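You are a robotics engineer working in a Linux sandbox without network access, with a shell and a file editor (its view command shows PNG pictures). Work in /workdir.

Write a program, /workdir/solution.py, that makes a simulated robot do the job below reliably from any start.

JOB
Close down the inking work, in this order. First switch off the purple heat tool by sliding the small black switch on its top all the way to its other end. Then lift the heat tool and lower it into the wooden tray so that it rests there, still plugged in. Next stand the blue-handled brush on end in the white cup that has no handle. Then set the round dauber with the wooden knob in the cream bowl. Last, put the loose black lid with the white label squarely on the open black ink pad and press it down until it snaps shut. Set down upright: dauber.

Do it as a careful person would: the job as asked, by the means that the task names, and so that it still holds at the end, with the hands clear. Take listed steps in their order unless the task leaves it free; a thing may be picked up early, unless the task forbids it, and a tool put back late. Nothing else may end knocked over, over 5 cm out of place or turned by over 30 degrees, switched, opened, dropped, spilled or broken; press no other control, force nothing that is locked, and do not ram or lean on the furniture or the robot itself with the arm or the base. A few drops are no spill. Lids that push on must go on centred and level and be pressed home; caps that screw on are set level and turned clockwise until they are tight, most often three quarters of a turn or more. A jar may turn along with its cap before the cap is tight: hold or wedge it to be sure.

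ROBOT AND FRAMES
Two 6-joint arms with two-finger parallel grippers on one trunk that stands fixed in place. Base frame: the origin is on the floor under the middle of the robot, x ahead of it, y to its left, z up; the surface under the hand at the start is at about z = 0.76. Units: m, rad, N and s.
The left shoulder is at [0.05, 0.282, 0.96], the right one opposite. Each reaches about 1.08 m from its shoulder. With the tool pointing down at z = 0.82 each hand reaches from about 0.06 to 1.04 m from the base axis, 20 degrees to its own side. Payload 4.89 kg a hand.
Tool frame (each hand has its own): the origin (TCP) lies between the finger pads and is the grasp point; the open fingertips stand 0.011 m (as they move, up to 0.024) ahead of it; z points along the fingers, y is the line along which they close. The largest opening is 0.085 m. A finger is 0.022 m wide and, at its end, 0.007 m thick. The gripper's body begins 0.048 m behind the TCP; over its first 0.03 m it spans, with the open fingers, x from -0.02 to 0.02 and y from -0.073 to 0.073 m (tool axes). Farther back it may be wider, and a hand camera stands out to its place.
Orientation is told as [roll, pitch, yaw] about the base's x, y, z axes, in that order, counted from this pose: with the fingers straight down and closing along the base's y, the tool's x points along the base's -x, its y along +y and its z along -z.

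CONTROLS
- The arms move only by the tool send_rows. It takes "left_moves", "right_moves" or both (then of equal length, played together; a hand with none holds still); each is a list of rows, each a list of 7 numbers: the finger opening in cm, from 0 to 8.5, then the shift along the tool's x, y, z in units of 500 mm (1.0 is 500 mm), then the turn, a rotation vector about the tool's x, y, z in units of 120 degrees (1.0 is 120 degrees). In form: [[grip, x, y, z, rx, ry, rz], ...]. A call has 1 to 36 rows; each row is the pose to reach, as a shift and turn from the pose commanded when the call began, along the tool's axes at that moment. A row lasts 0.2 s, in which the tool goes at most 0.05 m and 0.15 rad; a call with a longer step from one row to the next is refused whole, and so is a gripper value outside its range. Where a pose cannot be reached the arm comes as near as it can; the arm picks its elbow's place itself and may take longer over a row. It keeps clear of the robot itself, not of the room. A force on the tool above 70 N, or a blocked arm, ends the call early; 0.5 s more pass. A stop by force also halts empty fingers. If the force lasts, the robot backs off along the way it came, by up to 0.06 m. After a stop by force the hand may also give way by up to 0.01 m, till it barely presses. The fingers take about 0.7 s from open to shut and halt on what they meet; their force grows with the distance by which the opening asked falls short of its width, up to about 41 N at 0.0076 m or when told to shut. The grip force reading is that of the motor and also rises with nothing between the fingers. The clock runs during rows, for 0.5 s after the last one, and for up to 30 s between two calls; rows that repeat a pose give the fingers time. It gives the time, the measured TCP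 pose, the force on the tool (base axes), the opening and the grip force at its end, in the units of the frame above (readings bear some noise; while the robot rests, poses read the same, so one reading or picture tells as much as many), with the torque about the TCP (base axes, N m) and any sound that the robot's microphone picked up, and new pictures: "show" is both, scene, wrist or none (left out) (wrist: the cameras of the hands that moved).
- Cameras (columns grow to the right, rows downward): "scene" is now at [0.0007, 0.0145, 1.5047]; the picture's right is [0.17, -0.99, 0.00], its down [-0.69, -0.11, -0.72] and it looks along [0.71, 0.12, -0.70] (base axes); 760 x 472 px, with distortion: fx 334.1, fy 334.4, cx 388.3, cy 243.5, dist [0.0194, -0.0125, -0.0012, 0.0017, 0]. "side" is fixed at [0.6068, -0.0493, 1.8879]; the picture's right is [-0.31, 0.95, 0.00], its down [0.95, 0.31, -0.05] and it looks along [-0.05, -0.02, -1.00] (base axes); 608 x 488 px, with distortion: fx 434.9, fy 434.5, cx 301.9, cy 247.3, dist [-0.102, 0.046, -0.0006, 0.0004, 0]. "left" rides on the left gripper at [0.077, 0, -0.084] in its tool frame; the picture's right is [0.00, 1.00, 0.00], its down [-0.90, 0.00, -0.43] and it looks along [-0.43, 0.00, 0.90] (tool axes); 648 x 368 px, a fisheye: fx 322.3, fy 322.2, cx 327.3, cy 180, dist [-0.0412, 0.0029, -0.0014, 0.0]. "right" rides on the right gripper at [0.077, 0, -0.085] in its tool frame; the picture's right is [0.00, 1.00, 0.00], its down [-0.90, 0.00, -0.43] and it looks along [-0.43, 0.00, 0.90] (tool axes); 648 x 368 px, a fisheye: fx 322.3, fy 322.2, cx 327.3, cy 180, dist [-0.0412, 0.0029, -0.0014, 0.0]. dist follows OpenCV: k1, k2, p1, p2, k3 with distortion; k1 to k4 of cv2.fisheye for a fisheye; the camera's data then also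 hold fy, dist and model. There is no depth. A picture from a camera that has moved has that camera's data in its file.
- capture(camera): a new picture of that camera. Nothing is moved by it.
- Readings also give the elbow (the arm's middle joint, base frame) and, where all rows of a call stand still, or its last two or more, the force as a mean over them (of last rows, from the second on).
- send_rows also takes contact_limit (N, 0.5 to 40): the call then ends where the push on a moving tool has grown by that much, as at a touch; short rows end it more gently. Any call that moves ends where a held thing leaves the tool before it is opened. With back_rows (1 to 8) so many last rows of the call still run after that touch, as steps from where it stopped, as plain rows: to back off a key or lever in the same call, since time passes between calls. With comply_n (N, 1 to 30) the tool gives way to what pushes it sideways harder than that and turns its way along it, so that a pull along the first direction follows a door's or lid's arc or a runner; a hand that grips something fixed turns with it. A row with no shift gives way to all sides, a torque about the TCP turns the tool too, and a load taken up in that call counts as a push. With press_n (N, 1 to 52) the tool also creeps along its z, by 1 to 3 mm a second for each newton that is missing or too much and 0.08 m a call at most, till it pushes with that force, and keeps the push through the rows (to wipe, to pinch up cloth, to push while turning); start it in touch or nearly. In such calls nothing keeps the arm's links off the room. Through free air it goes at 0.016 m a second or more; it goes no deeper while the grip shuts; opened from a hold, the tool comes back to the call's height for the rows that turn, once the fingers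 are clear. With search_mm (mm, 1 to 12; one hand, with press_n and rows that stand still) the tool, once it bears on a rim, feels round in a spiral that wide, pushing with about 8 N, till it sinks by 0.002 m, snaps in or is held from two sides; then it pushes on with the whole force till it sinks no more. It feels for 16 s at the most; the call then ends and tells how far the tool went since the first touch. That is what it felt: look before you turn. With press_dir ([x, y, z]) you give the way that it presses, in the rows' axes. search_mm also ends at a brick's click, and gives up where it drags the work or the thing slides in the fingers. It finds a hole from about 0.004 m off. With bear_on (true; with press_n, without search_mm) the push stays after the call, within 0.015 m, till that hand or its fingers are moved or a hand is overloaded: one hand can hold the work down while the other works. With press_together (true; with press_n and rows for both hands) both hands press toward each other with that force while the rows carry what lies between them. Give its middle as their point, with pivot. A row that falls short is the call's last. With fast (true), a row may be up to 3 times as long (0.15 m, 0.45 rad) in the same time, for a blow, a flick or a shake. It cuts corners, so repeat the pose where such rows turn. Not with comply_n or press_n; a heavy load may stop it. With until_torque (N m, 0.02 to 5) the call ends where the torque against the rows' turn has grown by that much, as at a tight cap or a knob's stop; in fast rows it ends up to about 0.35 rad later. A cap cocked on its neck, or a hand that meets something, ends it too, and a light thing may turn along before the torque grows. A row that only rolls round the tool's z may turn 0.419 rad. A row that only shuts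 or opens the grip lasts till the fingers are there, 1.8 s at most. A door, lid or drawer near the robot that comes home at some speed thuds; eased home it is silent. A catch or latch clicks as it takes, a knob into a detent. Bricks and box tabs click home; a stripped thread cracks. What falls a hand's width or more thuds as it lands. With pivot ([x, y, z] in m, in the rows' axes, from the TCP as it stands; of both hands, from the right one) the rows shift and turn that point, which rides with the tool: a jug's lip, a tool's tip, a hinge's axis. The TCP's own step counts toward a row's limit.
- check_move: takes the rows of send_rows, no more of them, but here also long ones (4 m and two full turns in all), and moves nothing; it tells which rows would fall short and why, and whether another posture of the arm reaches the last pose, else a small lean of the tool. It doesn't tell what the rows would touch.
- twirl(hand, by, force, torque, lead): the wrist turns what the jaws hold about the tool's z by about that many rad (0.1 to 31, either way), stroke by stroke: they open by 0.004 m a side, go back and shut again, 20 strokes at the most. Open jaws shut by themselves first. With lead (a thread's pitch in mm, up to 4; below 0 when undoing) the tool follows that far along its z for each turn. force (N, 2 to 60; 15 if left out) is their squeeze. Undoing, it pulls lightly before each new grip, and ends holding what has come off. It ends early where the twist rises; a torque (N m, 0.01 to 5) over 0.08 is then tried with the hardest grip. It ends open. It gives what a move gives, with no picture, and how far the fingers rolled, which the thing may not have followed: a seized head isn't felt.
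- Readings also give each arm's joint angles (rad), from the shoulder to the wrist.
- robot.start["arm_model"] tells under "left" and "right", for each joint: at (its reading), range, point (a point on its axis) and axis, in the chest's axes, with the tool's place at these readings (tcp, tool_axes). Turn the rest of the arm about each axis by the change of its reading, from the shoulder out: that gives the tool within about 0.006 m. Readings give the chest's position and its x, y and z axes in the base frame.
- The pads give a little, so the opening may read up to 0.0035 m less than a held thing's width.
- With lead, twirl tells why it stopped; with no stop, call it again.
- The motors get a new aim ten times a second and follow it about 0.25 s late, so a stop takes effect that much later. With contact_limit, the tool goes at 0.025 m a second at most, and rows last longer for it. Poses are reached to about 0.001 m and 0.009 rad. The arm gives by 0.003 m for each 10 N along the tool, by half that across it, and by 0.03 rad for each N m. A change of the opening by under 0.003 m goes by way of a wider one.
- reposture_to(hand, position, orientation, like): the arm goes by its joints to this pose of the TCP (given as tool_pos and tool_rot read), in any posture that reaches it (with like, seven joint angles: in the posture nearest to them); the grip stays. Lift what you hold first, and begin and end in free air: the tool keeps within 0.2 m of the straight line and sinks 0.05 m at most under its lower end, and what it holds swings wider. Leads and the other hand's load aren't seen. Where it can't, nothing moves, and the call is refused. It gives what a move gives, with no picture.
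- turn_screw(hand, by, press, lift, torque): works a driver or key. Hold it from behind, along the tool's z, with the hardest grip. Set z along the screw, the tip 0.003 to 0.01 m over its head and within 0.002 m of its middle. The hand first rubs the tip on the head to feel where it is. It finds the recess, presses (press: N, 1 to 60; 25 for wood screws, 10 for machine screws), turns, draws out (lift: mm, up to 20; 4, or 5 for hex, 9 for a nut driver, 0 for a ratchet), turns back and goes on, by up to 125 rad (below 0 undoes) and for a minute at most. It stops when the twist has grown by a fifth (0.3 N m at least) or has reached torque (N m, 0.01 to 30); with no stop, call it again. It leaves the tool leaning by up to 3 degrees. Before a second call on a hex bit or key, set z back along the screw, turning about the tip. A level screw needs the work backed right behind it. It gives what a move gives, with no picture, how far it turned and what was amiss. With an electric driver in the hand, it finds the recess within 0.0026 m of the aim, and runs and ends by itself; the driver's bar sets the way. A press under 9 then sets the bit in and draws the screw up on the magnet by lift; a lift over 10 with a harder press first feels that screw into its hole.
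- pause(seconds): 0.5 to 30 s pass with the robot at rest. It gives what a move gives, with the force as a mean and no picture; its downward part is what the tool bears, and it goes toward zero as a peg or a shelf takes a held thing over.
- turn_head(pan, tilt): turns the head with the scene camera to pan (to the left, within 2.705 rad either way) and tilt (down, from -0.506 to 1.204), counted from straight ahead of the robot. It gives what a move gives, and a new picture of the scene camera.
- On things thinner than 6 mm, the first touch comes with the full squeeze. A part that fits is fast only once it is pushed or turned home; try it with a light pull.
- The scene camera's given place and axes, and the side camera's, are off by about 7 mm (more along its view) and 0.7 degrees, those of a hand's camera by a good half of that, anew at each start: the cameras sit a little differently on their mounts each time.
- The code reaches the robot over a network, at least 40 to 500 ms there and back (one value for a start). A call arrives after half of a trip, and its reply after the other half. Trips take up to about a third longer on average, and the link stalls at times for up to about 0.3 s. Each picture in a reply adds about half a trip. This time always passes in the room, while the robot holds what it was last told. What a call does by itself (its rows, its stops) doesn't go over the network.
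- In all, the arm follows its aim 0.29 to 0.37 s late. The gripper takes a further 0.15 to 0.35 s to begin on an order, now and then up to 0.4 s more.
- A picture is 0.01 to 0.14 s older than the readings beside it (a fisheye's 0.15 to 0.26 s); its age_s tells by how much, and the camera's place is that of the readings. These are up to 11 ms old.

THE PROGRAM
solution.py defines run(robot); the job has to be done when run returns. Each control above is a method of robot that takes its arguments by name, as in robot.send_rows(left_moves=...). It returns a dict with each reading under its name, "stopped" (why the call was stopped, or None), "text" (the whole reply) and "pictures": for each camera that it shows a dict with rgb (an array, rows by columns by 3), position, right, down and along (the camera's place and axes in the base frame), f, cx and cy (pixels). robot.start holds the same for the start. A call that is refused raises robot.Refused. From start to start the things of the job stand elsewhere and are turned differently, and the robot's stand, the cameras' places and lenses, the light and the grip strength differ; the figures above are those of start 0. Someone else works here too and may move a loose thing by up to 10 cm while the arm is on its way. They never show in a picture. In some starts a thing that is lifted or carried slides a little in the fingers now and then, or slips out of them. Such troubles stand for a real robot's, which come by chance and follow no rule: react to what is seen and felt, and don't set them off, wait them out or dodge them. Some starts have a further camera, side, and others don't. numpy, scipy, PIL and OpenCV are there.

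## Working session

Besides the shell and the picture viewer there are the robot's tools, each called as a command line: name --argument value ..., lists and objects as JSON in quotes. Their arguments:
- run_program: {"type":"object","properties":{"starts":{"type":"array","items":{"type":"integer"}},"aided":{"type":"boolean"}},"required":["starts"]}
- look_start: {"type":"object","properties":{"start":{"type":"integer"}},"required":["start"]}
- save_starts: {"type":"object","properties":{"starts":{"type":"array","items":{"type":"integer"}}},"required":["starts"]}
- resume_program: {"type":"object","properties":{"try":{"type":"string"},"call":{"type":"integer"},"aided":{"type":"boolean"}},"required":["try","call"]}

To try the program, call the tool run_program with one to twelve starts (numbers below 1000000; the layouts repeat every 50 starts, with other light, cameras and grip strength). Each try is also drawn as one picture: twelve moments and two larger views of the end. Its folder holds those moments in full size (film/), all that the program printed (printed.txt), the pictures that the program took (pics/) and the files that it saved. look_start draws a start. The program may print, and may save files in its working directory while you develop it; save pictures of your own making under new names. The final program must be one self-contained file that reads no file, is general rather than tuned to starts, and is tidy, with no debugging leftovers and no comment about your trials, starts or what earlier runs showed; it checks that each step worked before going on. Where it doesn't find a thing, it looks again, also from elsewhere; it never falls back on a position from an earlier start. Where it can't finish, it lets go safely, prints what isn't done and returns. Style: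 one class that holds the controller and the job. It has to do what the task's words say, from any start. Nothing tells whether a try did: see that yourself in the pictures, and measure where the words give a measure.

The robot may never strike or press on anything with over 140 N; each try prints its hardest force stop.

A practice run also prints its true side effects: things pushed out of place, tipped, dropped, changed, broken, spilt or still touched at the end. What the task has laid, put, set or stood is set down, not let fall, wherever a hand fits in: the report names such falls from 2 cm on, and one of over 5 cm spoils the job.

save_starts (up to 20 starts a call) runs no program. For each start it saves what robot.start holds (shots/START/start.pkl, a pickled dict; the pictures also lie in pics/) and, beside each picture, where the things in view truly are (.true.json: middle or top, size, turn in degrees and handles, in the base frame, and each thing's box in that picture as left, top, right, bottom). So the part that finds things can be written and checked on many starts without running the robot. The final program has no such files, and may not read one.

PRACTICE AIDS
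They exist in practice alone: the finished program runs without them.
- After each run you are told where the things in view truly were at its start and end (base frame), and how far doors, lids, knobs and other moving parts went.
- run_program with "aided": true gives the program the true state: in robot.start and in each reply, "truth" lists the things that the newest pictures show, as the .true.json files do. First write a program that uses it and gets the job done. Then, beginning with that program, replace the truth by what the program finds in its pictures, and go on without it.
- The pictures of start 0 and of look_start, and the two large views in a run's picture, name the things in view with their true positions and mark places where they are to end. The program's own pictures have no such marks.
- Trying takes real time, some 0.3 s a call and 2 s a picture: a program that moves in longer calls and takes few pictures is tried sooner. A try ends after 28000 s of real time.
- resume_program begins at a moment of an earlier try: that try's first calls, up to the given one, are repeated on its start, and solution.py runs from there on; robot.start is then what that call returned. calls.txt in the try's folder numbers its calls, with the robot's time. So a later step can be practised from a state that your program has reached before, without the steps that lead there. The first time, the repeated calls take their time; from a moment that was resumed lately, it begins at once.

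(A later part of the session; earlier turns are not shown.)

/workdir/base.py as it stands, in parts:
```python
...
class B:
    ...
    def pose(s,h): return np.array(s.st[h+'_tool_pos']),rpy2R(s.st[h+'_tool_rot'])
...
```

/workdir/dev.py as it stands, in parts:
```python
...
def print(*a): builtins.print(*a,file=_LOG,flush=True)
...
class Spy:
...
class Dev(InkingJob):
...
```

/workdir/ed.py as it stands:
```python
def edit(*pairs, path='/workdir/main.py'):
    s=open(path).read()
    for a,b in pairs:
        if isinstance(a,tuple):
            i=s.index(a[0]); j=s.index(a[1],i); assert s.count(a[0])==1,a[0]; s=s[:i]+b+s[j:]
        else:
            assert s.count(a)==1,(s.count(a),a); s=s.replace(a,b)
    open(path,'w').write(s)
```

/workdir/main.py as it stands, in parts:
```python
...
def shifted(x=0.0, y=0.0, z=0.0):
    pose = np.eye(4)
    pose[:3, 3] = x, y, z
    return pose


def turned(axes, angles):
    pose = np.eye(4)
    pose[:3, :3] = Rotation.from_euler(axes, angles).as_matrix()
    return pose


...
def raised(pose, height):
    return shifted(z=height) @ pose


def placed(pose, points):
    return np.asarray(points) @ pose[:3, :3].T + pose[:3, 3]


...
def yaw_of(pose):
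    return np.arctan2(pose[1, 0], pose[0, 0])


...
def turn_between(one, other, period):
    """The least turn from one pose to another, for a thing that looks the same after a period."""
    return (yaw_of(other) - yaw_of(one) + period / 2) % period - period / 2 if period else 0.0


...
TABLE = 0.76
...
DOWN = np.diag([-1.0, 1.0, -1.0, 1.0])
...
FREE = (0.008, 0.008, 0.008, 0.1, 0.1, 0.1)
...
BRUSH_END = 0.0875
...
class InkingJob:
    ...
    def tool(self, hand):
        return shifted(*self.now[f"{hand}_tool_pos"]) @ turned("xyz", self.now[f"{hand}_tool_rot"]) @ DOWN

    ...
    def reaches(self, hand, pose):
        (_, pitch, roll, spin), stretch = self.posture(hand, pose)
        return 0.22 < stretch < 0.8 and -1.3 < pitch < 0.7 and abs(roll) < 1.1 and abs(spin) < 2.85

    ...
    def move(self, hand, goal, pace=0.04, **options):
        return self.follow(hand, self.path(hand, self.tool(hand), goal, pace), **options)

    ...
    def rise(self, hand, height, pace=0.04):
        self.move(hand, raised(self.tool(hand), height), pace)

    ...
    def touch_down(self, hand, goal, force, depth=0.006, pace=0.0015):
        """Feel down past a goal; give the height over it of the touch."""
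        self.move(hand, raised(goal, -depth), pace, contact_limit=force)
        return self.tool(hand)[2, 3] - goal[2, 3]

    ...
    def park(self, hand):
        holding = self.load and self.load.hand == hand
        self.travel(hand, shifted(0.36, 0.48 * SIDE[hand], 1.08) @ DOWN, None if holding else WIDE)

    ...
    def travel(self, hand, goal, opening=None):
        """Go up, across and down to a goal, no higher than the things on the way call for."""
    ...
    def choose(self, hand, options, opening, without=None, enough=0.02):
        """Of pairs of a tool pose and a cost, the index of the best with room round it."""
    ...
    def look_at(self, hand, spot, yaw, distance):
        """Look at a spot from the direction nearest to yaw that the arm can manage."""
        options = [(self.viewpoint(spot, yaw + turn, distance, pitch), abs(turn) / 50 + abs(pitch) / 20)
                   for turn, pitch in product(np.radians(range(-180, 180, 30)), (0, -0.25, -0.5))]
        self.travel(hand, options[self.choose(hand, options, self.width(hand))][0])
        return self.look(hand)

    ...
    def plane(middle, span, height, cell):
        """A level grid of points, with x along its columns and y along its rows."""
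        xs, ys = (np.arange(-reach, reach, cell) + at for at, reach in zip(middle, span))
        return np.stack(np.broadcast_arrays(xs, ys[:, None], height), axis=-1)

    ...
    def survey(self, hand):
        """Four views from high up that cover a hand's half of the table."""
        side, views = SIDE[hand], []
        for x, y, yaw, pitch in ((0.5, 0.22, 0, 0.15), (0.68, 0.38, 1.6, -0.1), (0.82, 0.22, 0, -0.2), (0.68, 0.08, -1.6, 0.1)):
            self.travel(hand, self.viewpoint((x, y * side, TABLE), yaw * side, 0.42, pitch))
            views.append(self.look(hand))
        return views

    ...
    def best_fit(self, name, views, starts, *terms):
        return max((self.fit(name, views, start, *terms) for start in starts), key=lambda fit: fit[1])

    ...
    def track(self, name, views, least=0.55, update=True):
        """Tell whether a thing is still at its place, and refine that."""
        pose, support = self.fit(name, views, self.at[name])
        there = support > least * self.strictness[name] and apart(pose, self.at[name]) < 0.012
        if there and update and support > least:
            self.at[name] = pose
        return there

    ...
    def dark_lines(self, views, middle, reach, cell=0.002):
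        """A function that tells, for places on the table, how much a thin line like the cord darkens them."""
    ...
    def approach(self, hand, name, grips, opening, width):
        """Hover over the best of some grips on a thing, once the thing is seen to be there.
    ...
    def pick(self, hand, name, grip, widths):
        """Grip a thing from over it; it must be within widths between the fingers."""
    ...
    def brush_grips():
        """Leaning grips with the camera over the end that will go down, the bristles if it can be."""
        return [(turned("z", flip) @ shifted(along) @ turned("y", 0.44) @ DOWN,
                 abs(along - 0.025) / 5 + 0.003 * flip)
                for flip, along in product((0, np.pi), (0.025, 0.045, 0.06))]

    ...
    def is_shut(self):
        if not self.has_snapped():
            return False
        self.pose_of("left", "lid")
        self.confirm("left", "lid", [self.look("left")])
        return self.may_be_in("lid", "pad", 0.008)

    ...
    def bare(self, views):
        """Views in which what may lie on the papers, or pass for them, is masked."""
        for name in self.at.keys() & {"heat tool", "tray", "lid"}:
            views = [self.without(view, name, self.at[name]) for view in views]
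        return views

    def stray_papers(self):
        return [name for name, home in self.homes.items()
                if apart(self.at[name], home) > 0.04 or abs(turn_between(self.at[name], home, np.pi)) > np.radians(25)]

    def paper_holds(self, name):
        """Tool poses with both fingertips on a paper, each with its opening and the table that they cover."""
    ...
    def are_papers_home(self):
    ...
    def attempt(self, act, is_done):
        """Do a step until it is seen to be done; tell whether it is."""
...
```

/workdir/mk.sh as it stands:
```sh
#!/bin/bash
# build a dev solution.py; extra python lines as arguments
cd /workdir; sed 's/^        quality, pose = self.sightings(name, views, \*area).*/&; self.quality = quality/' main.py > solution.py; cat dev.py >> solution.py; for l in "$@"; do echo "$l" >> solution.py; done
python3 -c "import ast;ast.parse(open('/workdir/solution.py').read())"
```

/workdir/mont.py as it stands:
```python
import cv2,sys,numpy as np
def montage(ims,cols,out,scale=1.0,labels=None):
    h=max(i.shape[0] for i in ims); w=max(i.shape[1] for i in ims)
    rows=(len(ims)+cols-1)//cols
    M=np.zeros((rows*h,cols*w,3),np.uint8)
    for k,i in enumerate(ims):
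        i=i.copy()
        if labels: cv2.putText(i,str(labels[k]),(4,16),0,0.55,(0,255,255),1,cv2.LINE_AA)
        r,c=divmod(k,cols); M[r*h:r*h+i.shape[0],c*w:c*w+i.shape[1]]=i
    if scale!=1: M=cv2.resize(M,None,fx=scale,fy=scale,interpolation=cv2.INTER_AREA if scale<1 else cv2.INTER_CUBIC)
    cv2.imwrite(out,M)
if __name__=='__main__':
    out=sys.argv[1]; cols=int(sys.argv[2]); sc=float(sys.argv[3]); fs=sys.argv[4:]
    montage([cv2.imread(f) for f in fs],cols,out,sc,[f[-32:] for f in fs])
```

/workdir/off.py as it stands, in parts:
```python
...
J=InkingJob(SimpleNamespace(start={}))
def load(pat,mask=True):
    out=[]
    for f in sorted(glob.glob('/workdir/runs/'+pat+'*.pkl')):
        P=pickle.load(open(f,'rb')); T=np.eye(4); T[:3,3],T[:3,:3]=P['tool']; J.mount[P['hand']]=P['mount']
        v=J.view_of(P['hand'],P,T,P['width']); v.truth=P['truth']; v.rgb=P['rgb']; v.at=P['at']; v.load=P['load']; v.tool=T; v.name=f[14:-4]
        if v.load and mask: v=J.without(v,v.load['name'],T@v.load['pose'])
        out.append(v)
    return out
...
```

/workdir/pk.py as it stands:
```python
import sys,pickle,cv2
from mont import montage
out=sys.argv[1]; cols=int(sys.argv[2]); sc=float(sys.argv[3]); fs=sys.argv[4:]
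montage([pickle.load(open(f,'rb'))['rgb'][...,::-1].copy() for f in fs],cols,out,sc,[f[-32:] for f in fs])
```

View /workdir/v/a.png

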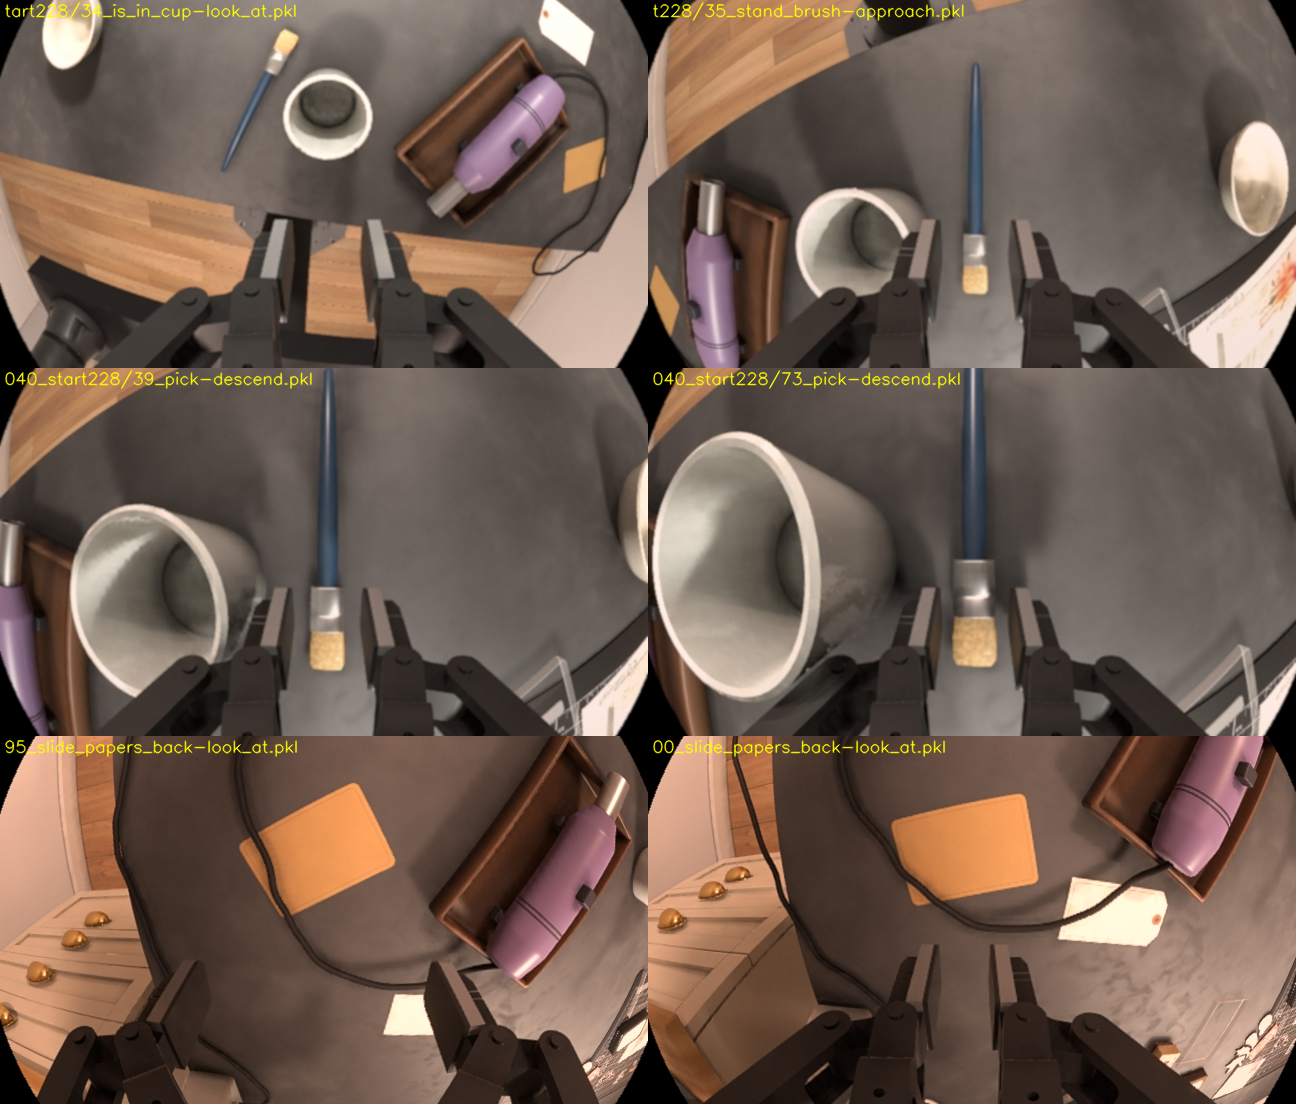

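```bash
cd /workdir && cat off.py x5.py x0.py; python3 - <<'E'
import pickle
s=pickle.load(open('/workdir/shots/0/start.pkl','rb'))
m=s['arm_model']['left']
print(m if not isinstance(m,dict) else {k:(v if k!='joints' else [j['range'] for j in v]) for k,v in m.items()})
E
echo; grep -h "is_in_cup.*best brush" runs/0[23]*/log.txt | awk '{print $6, $NF}' | sort -n | awk '$2>40{a=a" "$1} $2<=40{b=b" "$1} END{print "in:",a; print "out:",b}' | cut -c1-900;  grep -h "is_in_bowl.*best dauber" runs/0[234]*/log.txt | awk '{print $6, $NF}' | sort -n | awk '$2<20{a=a" "$1} $2>=20{b=b" "$1} END{print "up:",a; print "down:",b}' | cut -c1-900
```

```text
import glob,pickle,time,sys
exec(compile(open('/workdir/main.py').read(),'main','exec'))
from mont import montage
N={'heat tool':'heat tool','tray':'tray for finished cards','brush':'wash brush','cup':'rinsing cup','dauber':'ink dauber','bowl':'dye bowl','pad':'black ink pad','lid':'ink pad lid','card':'kraft backing card','tag':'white tag'}
CZ={'dauber':0.035,'lid':0.0065,'cup':0.04,'bowl':0.0215,'tray':0.0125,'pad':0.0085,'heat tool':-0.002,'brush':0,'card':0,'tag':0}
J=InkingJob(SimpleNamespace(start={}))
def load(pat,mask=True):
    out=[]
    for f in sorted(glob.glob('/workdir/runs/'+pat+'*.pkl')):
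        P=pickle.load(open(f,'rb')); T=np.eye(4); T[:3,3],T[:3,:3]=P['tool']; J.mount[P['hand']]=P['mount']
        v=J.view_of(P['hand'],P,T,P['width']); v.truth=P['truth']; v.rgb=P['rgb']; v.at=P['at']; v.load=P['load']; v.tool=T; v.name=f[14:-4]
        if v.load and mask: v=J.without(v,v.load['name'],T@v.load['pose'])
        out.append(v)
    return out
def err(v,name,p):
    t=v.truth[N[name]]; per=THINGS[name].period; dy=(yaw_of(p)-np.radians(t['yaw'])+per/2)%per-per/2 if per else 0
    return f"{(placed(p,(0,0,CZ[name]))-t['centre'])*1000} yaw {np.degrees(dy):.1f} tilt {np.degrees(np.arccos(min(1,p[2,2]))):.0f}/{t['tilt']}"
def draw(v,items):
    im=v.rgb[...,::-1].copy(); im[v.clear==0]=im[v.clear==0]//2+np.uint8([60,0,0])
    for name,p in items:
        for r in J.edges(v,THINGS[name].parts,p,2.0):
            u=J.project(v,r[:3]); cv2.circle(im,(int(u[0]*16),int(u[1]*16)),20,(0,255,0) if r[6]>0.5 and abs(r[5])<1.5 else (0,0,255),-1,cv2.LINE_AA,4)
    return im
def show(rows,cols=3,sc=0.8): montage([draw(v,it) for v,it in rows],cols,'/workdir/v/a.png',sc,[v.name[-36:] for v,_ in rows])
np.set_printoptions(precision=1,suppress=True,linewidth=200)

def restore(robot,f):
    spy=Spy(robot); j=spy.job=Dev(spy); P=pickle.load(open(f,'rb'))
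    j.at=dict(P['at']); j.mount[P['hand']]=P['mount']
    if P['load']: j.load=SimpleNamespace(**P['load']); j.opening[P['hand']]=0
    j.n=80
    return spy,j
def state(spy,tag):
    t=spy.truth; h,s,tr=t['heat tool'],t['heat tool switch'],t['tray for finished cards']
    a=np.radians(h['yaw']); R=np.array([[np.cos(a),np.sin(a)],[-np.sin(a),np.cos(a)]])
    off=R@np.subtract(h['centre'],tr['centre'])[:2]*1000; sw=R@np.subtract(s['centre'],h['centre'])[:2]*1000
    builtins.print(tag,f"off {off[0]:5.1f} {off[1]:5.1f} z {h['centre'][2]} tilt {h['tilt']:2d} sw {sw[0]:4.1f} {sw[1]:4.1f} yaw {h['yaw']} tray {tr['centre']} {tr['yaw']}")
def torque(j,tag,n=8):
    T=[];F=[]
    for _ in range(n):
        o=j.robot.pause(seconds=0.5); T.append(o['right_ft_torque']); F.append(o['right_wrist_force'])
    R=j.tool('right')[:3,:3]; T=np.array(T)@R; F=np.array(F)@R
    builtins.print(tag,'torque(tool axes)',T.mean(0).round(3).tolist(),T.std(0).round(3).tolist(),'F',F.mean(0).round(2).tolist())
def run(robot):
    spy,j=restore(robot,PK); j.load=None
    j.jaws('right',WIDE)
    j.attempt(j.stow_tool,j.is_in_tray); j.park('right')

def restore(robot,f):
    spy=Spy(robot); j=spy.job=Dev(spy); P=pickle.load(open(f,'rb'))
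    j.at=dict(P['at']); j.mount[P['hand']]=P['mount']
    if P['load']: j.load=SimpleNamespace(**P['load']); j.opening[P['hand']]=0
    j.n=80
    return spy,j
def state(spy,tag):
    t=spy.truth; h,s,tr=t['heat tool'],t['heat tool switch'],t['tray for finished cards']
    a=np.radians(h['yaw']); R=np.array([[np.cos(a),np.sin(a)],[-np.sin(a),np.cos(a)]])
    off=R@np.subtract(h['centre'],tr['centre'])[:2]*1000; sw=R@np.subtract(s['centre'],h['centre'])[:2]*1000
    builtins.print(tag,f"off {off[0]:5.1f} {off[1]:5.1f} z {h['centre'][2]} tilt {h['tilt']:2d} sw {sw[0]:4.1f} {sw[1]:4.1f} yaw {h['yaw']} tray {tr['centre']} {tr['yaw']}")
def torque(j,tag,n=8):
    T=[];F=[]
    for _ in range(n):
        o=j.robot.pause(seconds=0.5); T.append(o['right_ft_torque']); F.append(o['right_wrist_force'])
    R=j.tool('right')[:3,:3]; T=np.array(T)@R; F=np.array(F)@R
    builtins.print(tag,'torque(tool axes)',T.mean(0).round(3).tolist(),T.std(0).round(3).tolist(),'F',F.mean(0).round(2).tolist())
{'at': [0.07121, -0.08412, 0.0, 1.83172, 1.74777, 1.57062, 0.07086], 'range': [[-2.96706, 2.96706], [-1.65806, 1.95477], [0.0, 0.0], [0.03491, 2.86234], [-1.15192, 4.76475], [-2.96706, 2.96706], [-3.05433, 3.05433]], 'point': [[0.06, 0.42, 0.0], [0.0502, 0.2823, 0.0], [0.0502, 0.2823, 0.0], [0.0239, 0.4156, 0.4235], [0.4088, 0.3881, 0.3545], [0.3998, 0.2614, 0.3545], [0.4995, 0.2543, 0.2545]], 'axis': [[0.0, 0.0, -1.0], [0.0711, 0.9975, 0.0], [0.0, 0.0, 0.0], [0.0711, 0.9975, 0.0], [-0.0711, -0.9975, 0.0], [0.9975, -0.0711, 0.0001], [-0.0001, 0.0001, 1.0]], 'slides': [False, False, False, False, False, False, False], 'tcp': [0.4996, 0.2543, 0.1125], 'tool_axes': [[-1.0, 0.0002, -0.0001], [0.0002, 1.0, -0.0001], [0.0001, -0.0001, -1.0]]}

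in:  0.19 0.22 0.26 0.29 0.29 0.29 0.3 0.3 0.31 0.31 0.32 0.33 0.35 0.35 0.47 0.57 0.73 0.76 0.77 0.79 0.8 0.82 0.85 0.86 0.9 0.92 0.92 0.94 0.94 0.94 0.95 0.95 0.96 0.96 0.96 0.97 0.97 0.97 0.97 0.98 0.98 0.98 0.98 0.99 1.0 1.0 1.0 1.0 1.0 1.0 1.0 1.0
out:  0.14 0.16 0.16 0.18 0.18 0.19 0.2 0.21 0.22 0.22 0.22 0.23 0.23 0.25 0.25 0.26 0.28 0.28 0.31 0.33 0.36 0.4 0.4 0.41
up:  0.49 0.5 0.64 0.65 0.69 0.69 0.7 0.7 0.7 0.71 0.71 0.72 0.72 0.72 0.74 0.75 0.75 0.77 0.77 0.78 0.78 0.78 0.8 0.8 0.81 0.81 0.82 0.82 0.83 0.83 0.84 0.84 0.84 0.84 0.84 0.85 0.85 0.86 0.86 0.87 0.87 0.87 0.89 0.89 0.89 0.89 0.9 0.92 0.92 0.92 0.93 0.93 0.94 0.97
down:  0.1 0.12 0.14 0.27 0.27 0.28 0.28 0.29 0.29 0.3 0.3 0.3 0.3 0.31 0.31 0.34 0.36 0.41 0.43
```

```bash
cd /workdir && grep "is_in_cup.*best brush" runs/0[234]*/log.txt | awk '$NF>40 && $7<0.75' | cut -c1-150; grep "is_in_bowl.*best dauber" runs/0[234]*/log.txt | awk '$NF<20 && $7<0.66' | cut -c1-150; cat > t2.py <<'E'
from off import *
np.set_printoptions(precision=2,suppress=True,linewidth=200)
v=load('040_start228/95_')[0]; J.at=dict(v.at); home=load('040_start228/90_')[0].at['card']
views=J.bare([v]); start=J.at['card']
way = np.append((home - start)[:2, 3], turn_between(start, home, np.pi))
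route = [shifted(*start[:2, 3] + (x, y), TABLE) @ turned("z", yaw_of(start) + yaw) for x, y, yaw in np.linspace(0, way, 17)]
dk=J.dark_lines(views,start[:2,3],0.25)
g=J.plane(start[:2,3],(0.25,0.25),TABLE,0.001); im=dk(g.reshape(-1,3)).reshape(g.shape[:2])
cv2.imwrite('v/a.png',np.uint8(np.clip(im*500,0,255)))
for grip,op,pr in list(J.paper_holds('card'))[::12]:
    print(op,grip[:2,3],np.array([dk(placed(p,pr)).max() for p in route]))
E
python3 t2.py
```

```text
runs/023_start64/log.txt:   16 c65 is_in_cup-look_at best brush 0.22 err [-59.3   8.6  82.3] -24.1 tilt 171
runs/023_start64/log.txt:   22 c84 is_in_cup-look_at best brush 0.31 err [-68.8  25.4  70.8] -104.7 tilt 171
runs/024_start73/log.txt:   16 c62 is_in_cup-look_at best brush 0.19 err [-143.9    4.9   78.8] 172.6 tilt 171
runs/024_start79/log.txt:   16 c64 is_in_cup-look_at best brush 0.47 err [14.5  2.1 79. ] -177.6 tilt 171
runs/024_start79/log.txt:   22 c83 is_in_cup-look_at best brush 0.26 err [ 24.4 -17.4  78.3] 14.8 tilt 171
runs/024_start79/log.txt:   27 c104 is_in_cup-look_at best brush 0.29 err [30.6 16.8 75.9] -2.4 tilt 171
runs/024_start79/log.txt:   32 c123 is_in_cup-look_at best brush 0.31 err [23.7 12.6 75.3] -8.7 tilt 171
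runs/024_start79/log.txt:   37 c144 is_in_cup-look_at best brush 0.29 err [31.8 17.8 74.4] -2.8 tilt 171
runs/024_start79/log.txt:   42 c165 is_in_cup-look_at best brush 0.32 err [28.5 13.6 74.9] -3.5 tilt 171
runs/024_start79/log.txt:   47 c185 is_in_cup-look_at best brush 0.3 err [31.6 18.5 74.3] -2.5 tilt 171
runs/024_start79/log.txt:   52 c206 is_in_cup-look_at best brush 0.29 err [31.5 17.1 75.3] -2.4 tilt 171
runs/024_start79/log.txt:   57 c227 is_in_cup-look_at best brush 0.33 err [29.5 14.  75.2] -2.7 tilt 171
runs/024_start79/log.txt:   62 c248 is_in_cup-look_at best brush 0.35 err [23.4 12.5 74.6] -8.9 tilt 171
runs/024_start79/log.txt:   67 c267 is_in_cup-look_at best brush 0.35 err [30.  15.1 74.6] -4.5 tilt 171
runs/024_start79/log.txt:   72 c288 is_in_cup-look_at best brush 0.3 err [30.9 15.1 74.3] -3.0 tilt 171
runs/025_start56/log.txt:   30 c119 is_in_cup-look_at best brush 0.73 err [ 0.9  0.7 -5.7] -0.5 tilt 56
runs/025_start58/log.txt:   29 c113 is_in_cup-look_at best brush 0.57 err [ 0.6 -0.8 -2.6] -2.5 tilt 55
runs/020_start62/log.txt:   29 c115 is_in_bowl-look_at best dauber 0.49 err [ 2.2 -4.4 -2. ] 0.0 tilt 9
runs/020_start62/log.txt:   34 c130 is_in_bowl-look_at best dauber 0.5 err [ 2.  -4.2 -2. ] 0.0 tilt 9
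runs/026_start67/log.txt:   17 c68 is_in_bowl-look_at best dauber 0.64 err [1.7 0.2 0. ] 0.0 tilt 0
runs/031_start201/log.txt:   40 c161 is_in_bowl-look_at best dauber 0.65 err [ 1.1 -0.4  0. ] 0.0 tilt 0
0.07 [0. 0.] [0.41 0.42 0.41 0.41 0.38 0.39 0.11 0.05 0.34 0.32 0.31 0.31 0.04 0.03 0.03 0.04 0.04]
0.045 [0. 0.] [0.36 0.41 0.4  0.4  0.4  0.4  0.37 0.33 0.36 0.36 0.37 0.31 0.03 0.03 0.03 0.03 0.03]
0.045 [0.   0.02] [0.41 0.41 0.42 0.41 0.41 0.4  0.19 0.06 0.03 0.03 0.36 0.37 0.37 0.36 0.29 0.04 0.04]
0.045 [0.03 0.  ] [0.03 0.03 0.04 0.03 0.03 0.03 0.05 0.2  0.35 0.35 0.35 0.33 0.36 0.34 0.04 0.05 0.05]
0.02 [0. 0.] [0.02 0.03 0.04 0.34 0.39 0.34 0.35 0.34 0.34 0.35 0.37 0.34 0.05 0.04 0.05 0.05 0.05]
0.02 [-0.03  0.  ] [0.42 0.41 0.4  0.4  0.39 0.34 0.34 0.34 0.34 0.13 0.04 0.03 0.03 0.03 0.03 0.03 0.03]
0.02 [-0.03 -0.02] [0.41 0.4  0.36 0.34 0.35 0.35 0.35 0.26 0.03 0.03 0.04 0.03 0.03 0.03 0.03 0.03 0.04]
0.02 [0.03 0.  ] [0.02 0.02 0.04 0.04 0.03 0.04 0.04 0.1  0.35 0.37 0.37 0.36 0.36 0.32 0.04 0.05 0.05]
0.02 [0.03 0.02] [0.03 0.02 0.02 0.03 0.04 0.04 0.03 0.04 0.1  0.34 0.36 0.37 0.35 0.36 0.35 0.19 0.05]
```

View /workdir/v/a.png

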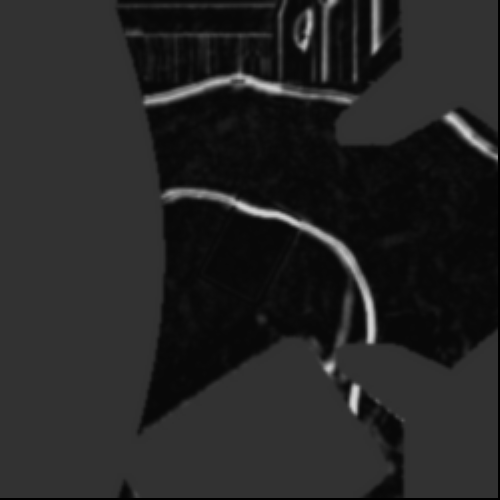

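```bash
cd /workdir && cat > e6.py <<'E'
from ed import edit
edit(
('''        """Leaning grips with the camera over the end that will go down, the bristles if it can be."""
        return [(turned("z", flip) @ shifted(along) @ turned("y", 0.44) @ DOWN,
                 abs(along - 0.025) / 5 + 0.003 * flip)
                for flip, along in product((0, np.pi), (0.025, 0.045, 0.06))]
''','''        """Leaning grips with the camera over the end that will go down, the bristles if it can be."""
        return [(turned("z", flip) @ shifted(along) @ turned("ZY", (skew, 0.44)) @ DOWN,
                 abs(along - 0.025) / 5 + 0.003 * flip + abs(skew) / 25)
                for flip, along, skew in product((0, np.pi), (0.025, 0.045, 0.06), (0, -0.3, 0.3))]

    def lift_brush(self):
        """Pick the brush up. Gripped askew, it turns into line as the fingers shut."""
        grip = self.approach("left", "brush", self.brush_grips(), 0.028, 0.01)
        self.pick("left", "brush", grip, (0.004, 0.021))
        self.load.pose = self.load.pose @ turned("z", turn_between(DOWN, grip, np.pi))
        self.load.pose[1, 3] = 0
        self.rise("left", 0.06, 0.02)
'''),
('''            self.pick(hand, "brush", self.approach(hand, "brush", self.brush_grips(), 0.028, 0.01), (0.004, 0.021))
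            self.rise(hand, 0.06, 0.02)
''','''            self.lift_brush()
'''),
('''        pose, support = self.best_fit("brush", views, starts, FREE)
        if support > 0.55:
            self.at["brush"] = pose
        return support > 0.55
''','''        pose, support = self.best_fit("brush", views, [*starts, self.at.get("brush", starts[0])], FREE)
        foot = placed(inv(self.at["cup"]) @ pose, (-np.sign(pose[2, 0]) * BRUSH_END, 0, 0))
        inside = support > 0.55 and abs(pose[2, 0]) > 0.6 and norm(foot) < 0.042
        if inside:
            self.at["brush"] = pose
        return inside
'''),
(('    def slide_papers_back(self):','    def are_papers_home(self):'),'''    def slide_paper(self, name):
        """Set the fingertips on a paper and draw it home, or only so far that they do not drag the cord."""
        hand = "right"
        views = self.bare([self.look_at(hand, self.at[name][:3, 3], 0, 0.24)])
        if not self.track(name, views):
            raise RuntimeError(f"the {name} was not seen at its place")
        start, home = self.at[name], self.homes[name]
        way = np.append((home - start)[:2, 3], turn_between(start, home, np.pi))
        route = [shifted(*start[:2, 3] + (x, y), TABLE) @ turned("z", yaw_of(start) + yaw)
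                 for x, y, yaw in np.linspace(0, way, int(norm(way / (0.01, 0.01, 0.2))) + 2)]
        darkness, options, holds = self.dark_lines(views, start[:2, 3], 0.25), [], []
        for grip, opening, prints in self.paper_holds(name):
            if self.reaches(hand, route[-1] @ grip):
                met = np.maximum.accumulate([darkness(placed(pose, prints)).max() for pose in route])
                options.append((route[0] @ grip, (met[0] + met.mean() - opening) / 10))
                holds.append((grip, opening, route[:(met < CORD_SHADE).sum() + 3][-1]))
        grip, opening, end = holds[self.choose(hand, options, 0.05)]
        self.travel(hand, raised(route[0] @ grip, 0.02), opening)
        if abs(self.touch_down(hand, route[0] @ grip, 2)) > 0.004:
            raise RuntimeError(f"the fingertips missed the {name}")
        self.move(hand, end @ inv(route[0]) @ self.tool(hand), 0.004, press_n=4)
        self.rise(hand, 0.03)

    def slide_papers_back(self):
        for name in self.stray_papers():
            self.slide_paper(name)

'''),
('''PAPERS = ("card", "tag")
''','''CORD_SHADE = 0.2  # By how much the cord at least darkens the table, in log brightness.
PAPERS = ("card", "tag")
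'''),
)
E
python3 e6.py && grep -n "def are_papers_home" main.py && cat > x6.py <<'E'

def restore(robot,f):
    spy=Spy(robot); j=spy.job=Dev(spy); P=pickle.load(open(f,'rb'))
    j.at=dict(P['at']); j.mount[P['hand']]=P['mount']
    if P['load']: j.load=SimpleNamespace(**P['load']); j.opening[P['hand']]=0
    j.n=200
    return spy,j
def run(robot):
    spy,j=restore(robot,PK)
    if MODE=='paper':
        j.homes={n:j.at[n] for n in PAPERS if n in j.at}
        j.attempt(j.slide_papers_back,j.are_papers_home); j.park('right')
    else:
        j.opening['left']=0.028
        j.attempt(j.stand_brush,j.is_in_cup); j.park('left')
E
./mk.sh "$(cat x6.py)" "PK='/workdir/runs/040_start228/33_is_in_cup-look_at.pkl'" "MODE='brush'"
```

```text
1170:    def are_papers_home(self):
```

resume_program --try "runs/040_start228" --call 140 --aided true

```text
start 228: the program ran to its end; ended at 305 s after 30 calls; force stops 0; side effects: none; picture: runs/041_start228/film.png
truly, at the start (base frame, m): heat tool switch middle [0.874, -0.366, 0.82], slid to 0.012 (shut 0.0, open 0.012); heat tool middle [0.874, -0.366, 0.788], turned 46.0 degrees; tray for finished cards middle [0.574, -0.226, 0.772], turned 146.0 degrees; wash brush middle [0.514, 0.114, 0.765], turned 159.0 degrees; rinsing cup middle [0.569, -0.032, 0.8], turned -77.0 degrees; ink dauber middle [0.859, 0.141, 0.814], turned -90.0 degrees; dye bowl middle [0.635, 0.292, 0.782], turned -28.0 degrees; black ink pad middle [0.859, 0.141, 0.771], turned -74.0 degrees; square acrylic block middle [0.752, 0.129, 0.77], turned -77.0 degrees; long lettering stamp middle [0.752, 0.129, 0.764], turned 103.0 degrees; pink ledger card middle [0.815, 0.333, 0.763], turned -82.0 degrees; ink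 pad lid middle [0.77, -0.09, 0.766], turned -90.0 degrees; scrap paper sheet middle [0.855, 0.372, 0.763]; white tag middle [0.74, -0.31, 0.76], turned -96.0 degrees; small monogram stamp middle [0.928, 0.101, 0.764], turned -106.0 degrees; kraft backing card middle [0.735, -0.45, 0.76], turned -86.0 degrees
truly, at the end (base frame, m): heat tool switch middle [0.58, -0.228, 0.826], slid to -0.0 (shut 0.0, open 0.012); heat tool middle [0.568, -0.222, 0.795], turned -32.0 degrees; tray for finished cards middle [0.574, -0.226, 0.772], turned 146.0 degrees; wash brush middle [0.585, -0.052, 0.84], turned -56.0 degrees; rinsing cup middle [0.569, -0.032, 0.8], turned -77.0 degrees; ink dauber middle [0.859, 0.141, 0.814], turned -90.0 degrees; dye bowl middle [0.635, 0.292, 0.782], turned -28.0 degrees; black ink pad middle [0.859, 0.141, 0.771], turned -74.0 degrees; kraft backing card middle [0.574, -0.43, 0.76], turned -61.0 degrees; heat tool cord middle [0.602, -0.49, 0.766]
truly, parts that move: heat tool switch slides from 0 (shut) to 12 (open) mm: 12 at the start, -0 to 12 on the way, -0 at the end
```

```bash
cd /workdir && cut -c1-150 runs/041_start228/log.txt; ./mk.sh "$(cat x6.py)" "PK='/workdir/runs/040_start228/90_safely-is_shut.pkl'" "MODE='paper'"; python3 - <<'E'
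import pickle
# the right camera's mount for the resumed run
a=pickle.load(open('/workdir/runs/040_start228/90_safely-is_shut.pkl','rb')); b=pickle.load(open('/workdir/runs/040_start228/91_are_papers_home-survey.pkl','rb'))
print(b['hand'], b['at']['card'][:2,3])
E
./mk.sh "$(cat x6.py)" "PK='/workdir/runs/040_start228/91_are_papers_home-survey.pkl'" "MODE='paper'"
```

```text
STEP stand_brush call 0 t 253.3
   200 c3 lift_brush-approach track brush True 1.0 err [ 0.3 -0.   0. ] 0.1 tilt 9
   201 c6 pick-descend track brush True 0.98 err [0.2 0.2 0. ] 0.1 tilt 9
   202 c9 pick-descend track brush True 0.89 err [ 1.4 -0.1  0. ] 0.1 tilt 9
   MOVED wash brush [0.551, 0.045, 0.765] 161.0 -> [0.552, 0.052, 0.765] 177.0 8
   203 c15 stand_brush-look_at load brush  err [-0.6 -1.   1. ] 1.3 tilt 26 w 9.6
   203 c15 stand_brush-look_at track cup True 0.89 err [ 0. -0.  0.] 0.0 tilt 0
   204 c20 set_down-set_down load brush  err [-0.2 -0.5  0.7] 4.2 tilt 72 w 9.6
   204 c20 set_down-set_down track cup True 0.87 err [ 0.2 -0.7  0. ] 0.0 tilt 0
   touch 2.4 True
   206 c29 is_in_cup-look_at track cup True 0.93 err [ 0.  -0.5  0. ] 0.0 tilt 0
   206 c29 is_in_cup-look_at best brush 0.99 err [ 3.8 -4.2 -3.5] -2.5 tilt 56
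RESULT stand_brush True
right [ 0.73573809 -0.44682785]
```

resume_program --try "runs/040_start228" --call 362 --aided true

```text
start 228: the program ran to its end; ended at 744 s after 73 calls; force stops 0; side effects: none; picture: runs/042_start228/film.png
truly, at the start (base frame, m): heat tool switch middle [0.874, -0.366, 0.82], slid to 0.012 (shut 0.0, open 0.012); heat tool middle [0.874, -0.366, 0.788], turned 46.0 degrees; tray for finished cards middle [0.574, -0.226, 0.772], turned 146.0 degrees; wash brush middle [0.514, 0.114, 0.765], turned 159.0 degrees; rinsing cup middle [0.569, -0.032, 0.8], turned -77.0 degrees; ink dauber middle [0.859, 0.141, 0.814], turned -90.0 degrees; dye bowl middle [0.635, 0.292, 0.782], turned -28.0 degrees; black ink pad middle [0.859, 0.141, 0.771], turned -74.0 degrees; square acrylic block middle [0.752, 0.129, 0.77], turned -77.0 degrees; long lettering stamp middle [0.752, 0.129, 0.764], turned 103.0 degrees; pink ledger card middle [0.815, 0.333, 0.763], turned -82.0 degrees; ink pad lid middle [0.77, -0.09, 0.766], turned -90.0 degrees; scrap paper sheet middle [0.855, 0.372, 0.763]; white tag middle [0.74, -0.31, 0.76], turned -96.0 degrees; small monogram stamp middle [0.928, 0.101, 0.764], turned -106.0 degrees; kraft backing card middle [0.735, -0.45, 0.76], turned -86.0 degrees
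truly, at the end (base frame, m): heat tool switch middle [0.591, -0.245, 0.826], slid to -0.0 (shut 0.0, open 0.012); heat tool middle [0.579, -0.238, 0.794], turned -32.0 degrees; tray for finished cards middle [0.586, -0.24, 0.772], turned 147.0 degrees; wash brush middle [0.551, 0.045, 0.765], turned 161.0 degrees; rinsing cup middle [0.569, -0.031, 0.8], turned -75.0 degrees; ink dauber middle [0.638, 0.291, 0.802], turned -89.0 degrees; dye bowl middle [0.635, 0.292, 0.782], turned -27.0 degrees; black ink pad middle [0.857, 0.14, 0.771], turned -73.0 degrees; heat tool cord middle [0.624, -0.507, 0.766]
truly, parts that move: heat tool switch slides from 0 (shut) to 12 (open) mm: 12 at the start, -0 to 12 on the way, -0 at the end
```

```bash
cd /workdir && cut -c1-150 runs/042_start228/log.txt; R=runs/042_start228; python3 pk.py v/a.png 2 1.0 $R/*slide_paper*.pkl $R/$(ls $R | grep pkl | tail -1)
```

```text
STEP slide_papers_back call 0 t 598.9
   203 c12 are_papers_home-survey track card False 0.06 err [155.3 -13.9   0. ] -24.2 tilt 0
   203 c12 are_papers_home-survey find card True 0.89 err [0.4 2.9 0. ] 0.5 tilt 0
   203 c12 are_papers_home-survey track tag True 0.92 err [ 1.2  0.4 -1.2] -0.1 tilt 0
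   204 c15 slide_paper-look_at track card True 0.95 err [-0.3  0.7  0. ] 0.0 tilt 0
   touch 0.3 True
   MOVED kraft backing card [0.574, -0.43, 0.76] -61.0 -> [0.633, -0.438, 0.76] -71.0 0
   press False [-0.9, 1.8, 4.1] [ 0.1 -0.3  0. ] 0.045
   208 c32 are_papers_home-survey track card False 0.06 err [99.8 -9.8  0. ] -14.0 tilt 0
   208 c32 are_papers_home-survey find card True 0.85 err [2.2 0.8 0. ] -0.2 tilt 0
   208 c32 are_papers_home-survey track tag True 0.9 err [ 1.2  0.6 -1.2] 0.2 tilt 0
   209 c35 slide_paper-look_at track card True 0.97 err [0.6 0.7 0. ] -0.2 tilt 0
   touch 0.3 True
   MOVED kraft backing card [0.633, -0.438, 0.76] -71.0 -> [0.673, -0.443, 0.76] -79.0 0
   press False [-2.0, -0.4, 3.2] [-0.5 -0.4 -0.3] 0.02
   213 c52 are_papers_home-survey track card False 0.15 err [52.4 -7.6  0. ] -29.6 tilt 0
   213 c52 are_papers_home-survey find card True 0.94 err [0.1 1.2 0. ] 2.3 tilt 0
   213 c52 are_papers_home-survey track tag True 0.88 err [ 1.3  0.7 -1.2] 0.0 tilt 0
   214 c55 slide_paper-look_at track card True 0.95 err [-0. -0.  0.] 0.4 tilt 0
   touch 0.8 True
   MOVED heat tool [0.568, -0.225, 0.794] -33.0 -> [0.572, -0.231, 0.794] -33.0 0
   MOVED tray for finished cards [0.575, -0.228, 0.772] 146.0 -> [0.579, -0.233, 0.772] 146.0 0
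   MOVED kraft backing card [0.673, -0.442, 0.76] -79.0 -> [0.714, -0.442, 0.76] -84.0 0
   press False [-1.3, 0.8, 4.6] [-0.   0.9 -0.6] 0.07
   MOVED heat tool [0.572, -0.23, 0.794] -33.0 -> [0.579, -0.238, 0.794] -32.0 2
   MOVED tray for finished cards [0.579, -0.233, 0.772] 146.0 -> [0.586, -0.24, 0.772] 147.0 0
   218 c72 are_papers_home-survey track card False 0.95 err [1.7 2.8 0. ] -0.4 tilt 0
   218 c72 are_papers_home-survey find card True 0.95 err [1.5 2.6 0. ] -0.6 tilt 0
   218 c72 are_papers_home-survey track tag True 0.9 err [ 1.   0.5 -1.2] 0.1 tilt 0
RESULT slide_papers_back True
```

View /workdir/v/a.png

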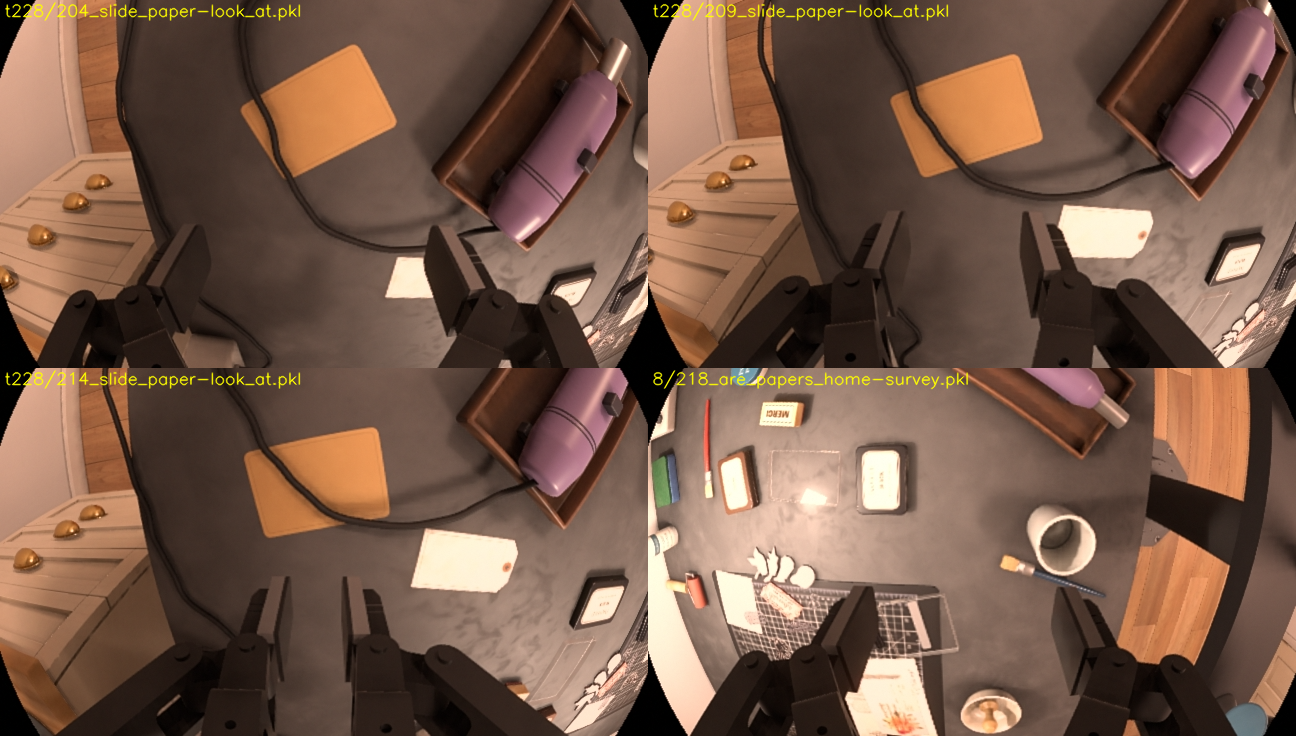

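```bash
cd /workdir && cp main.py main_v7.py && ./mk.sh "SKIP=('stand_brush','set_dauber','close_pad')"
```

```text
(no output)
```

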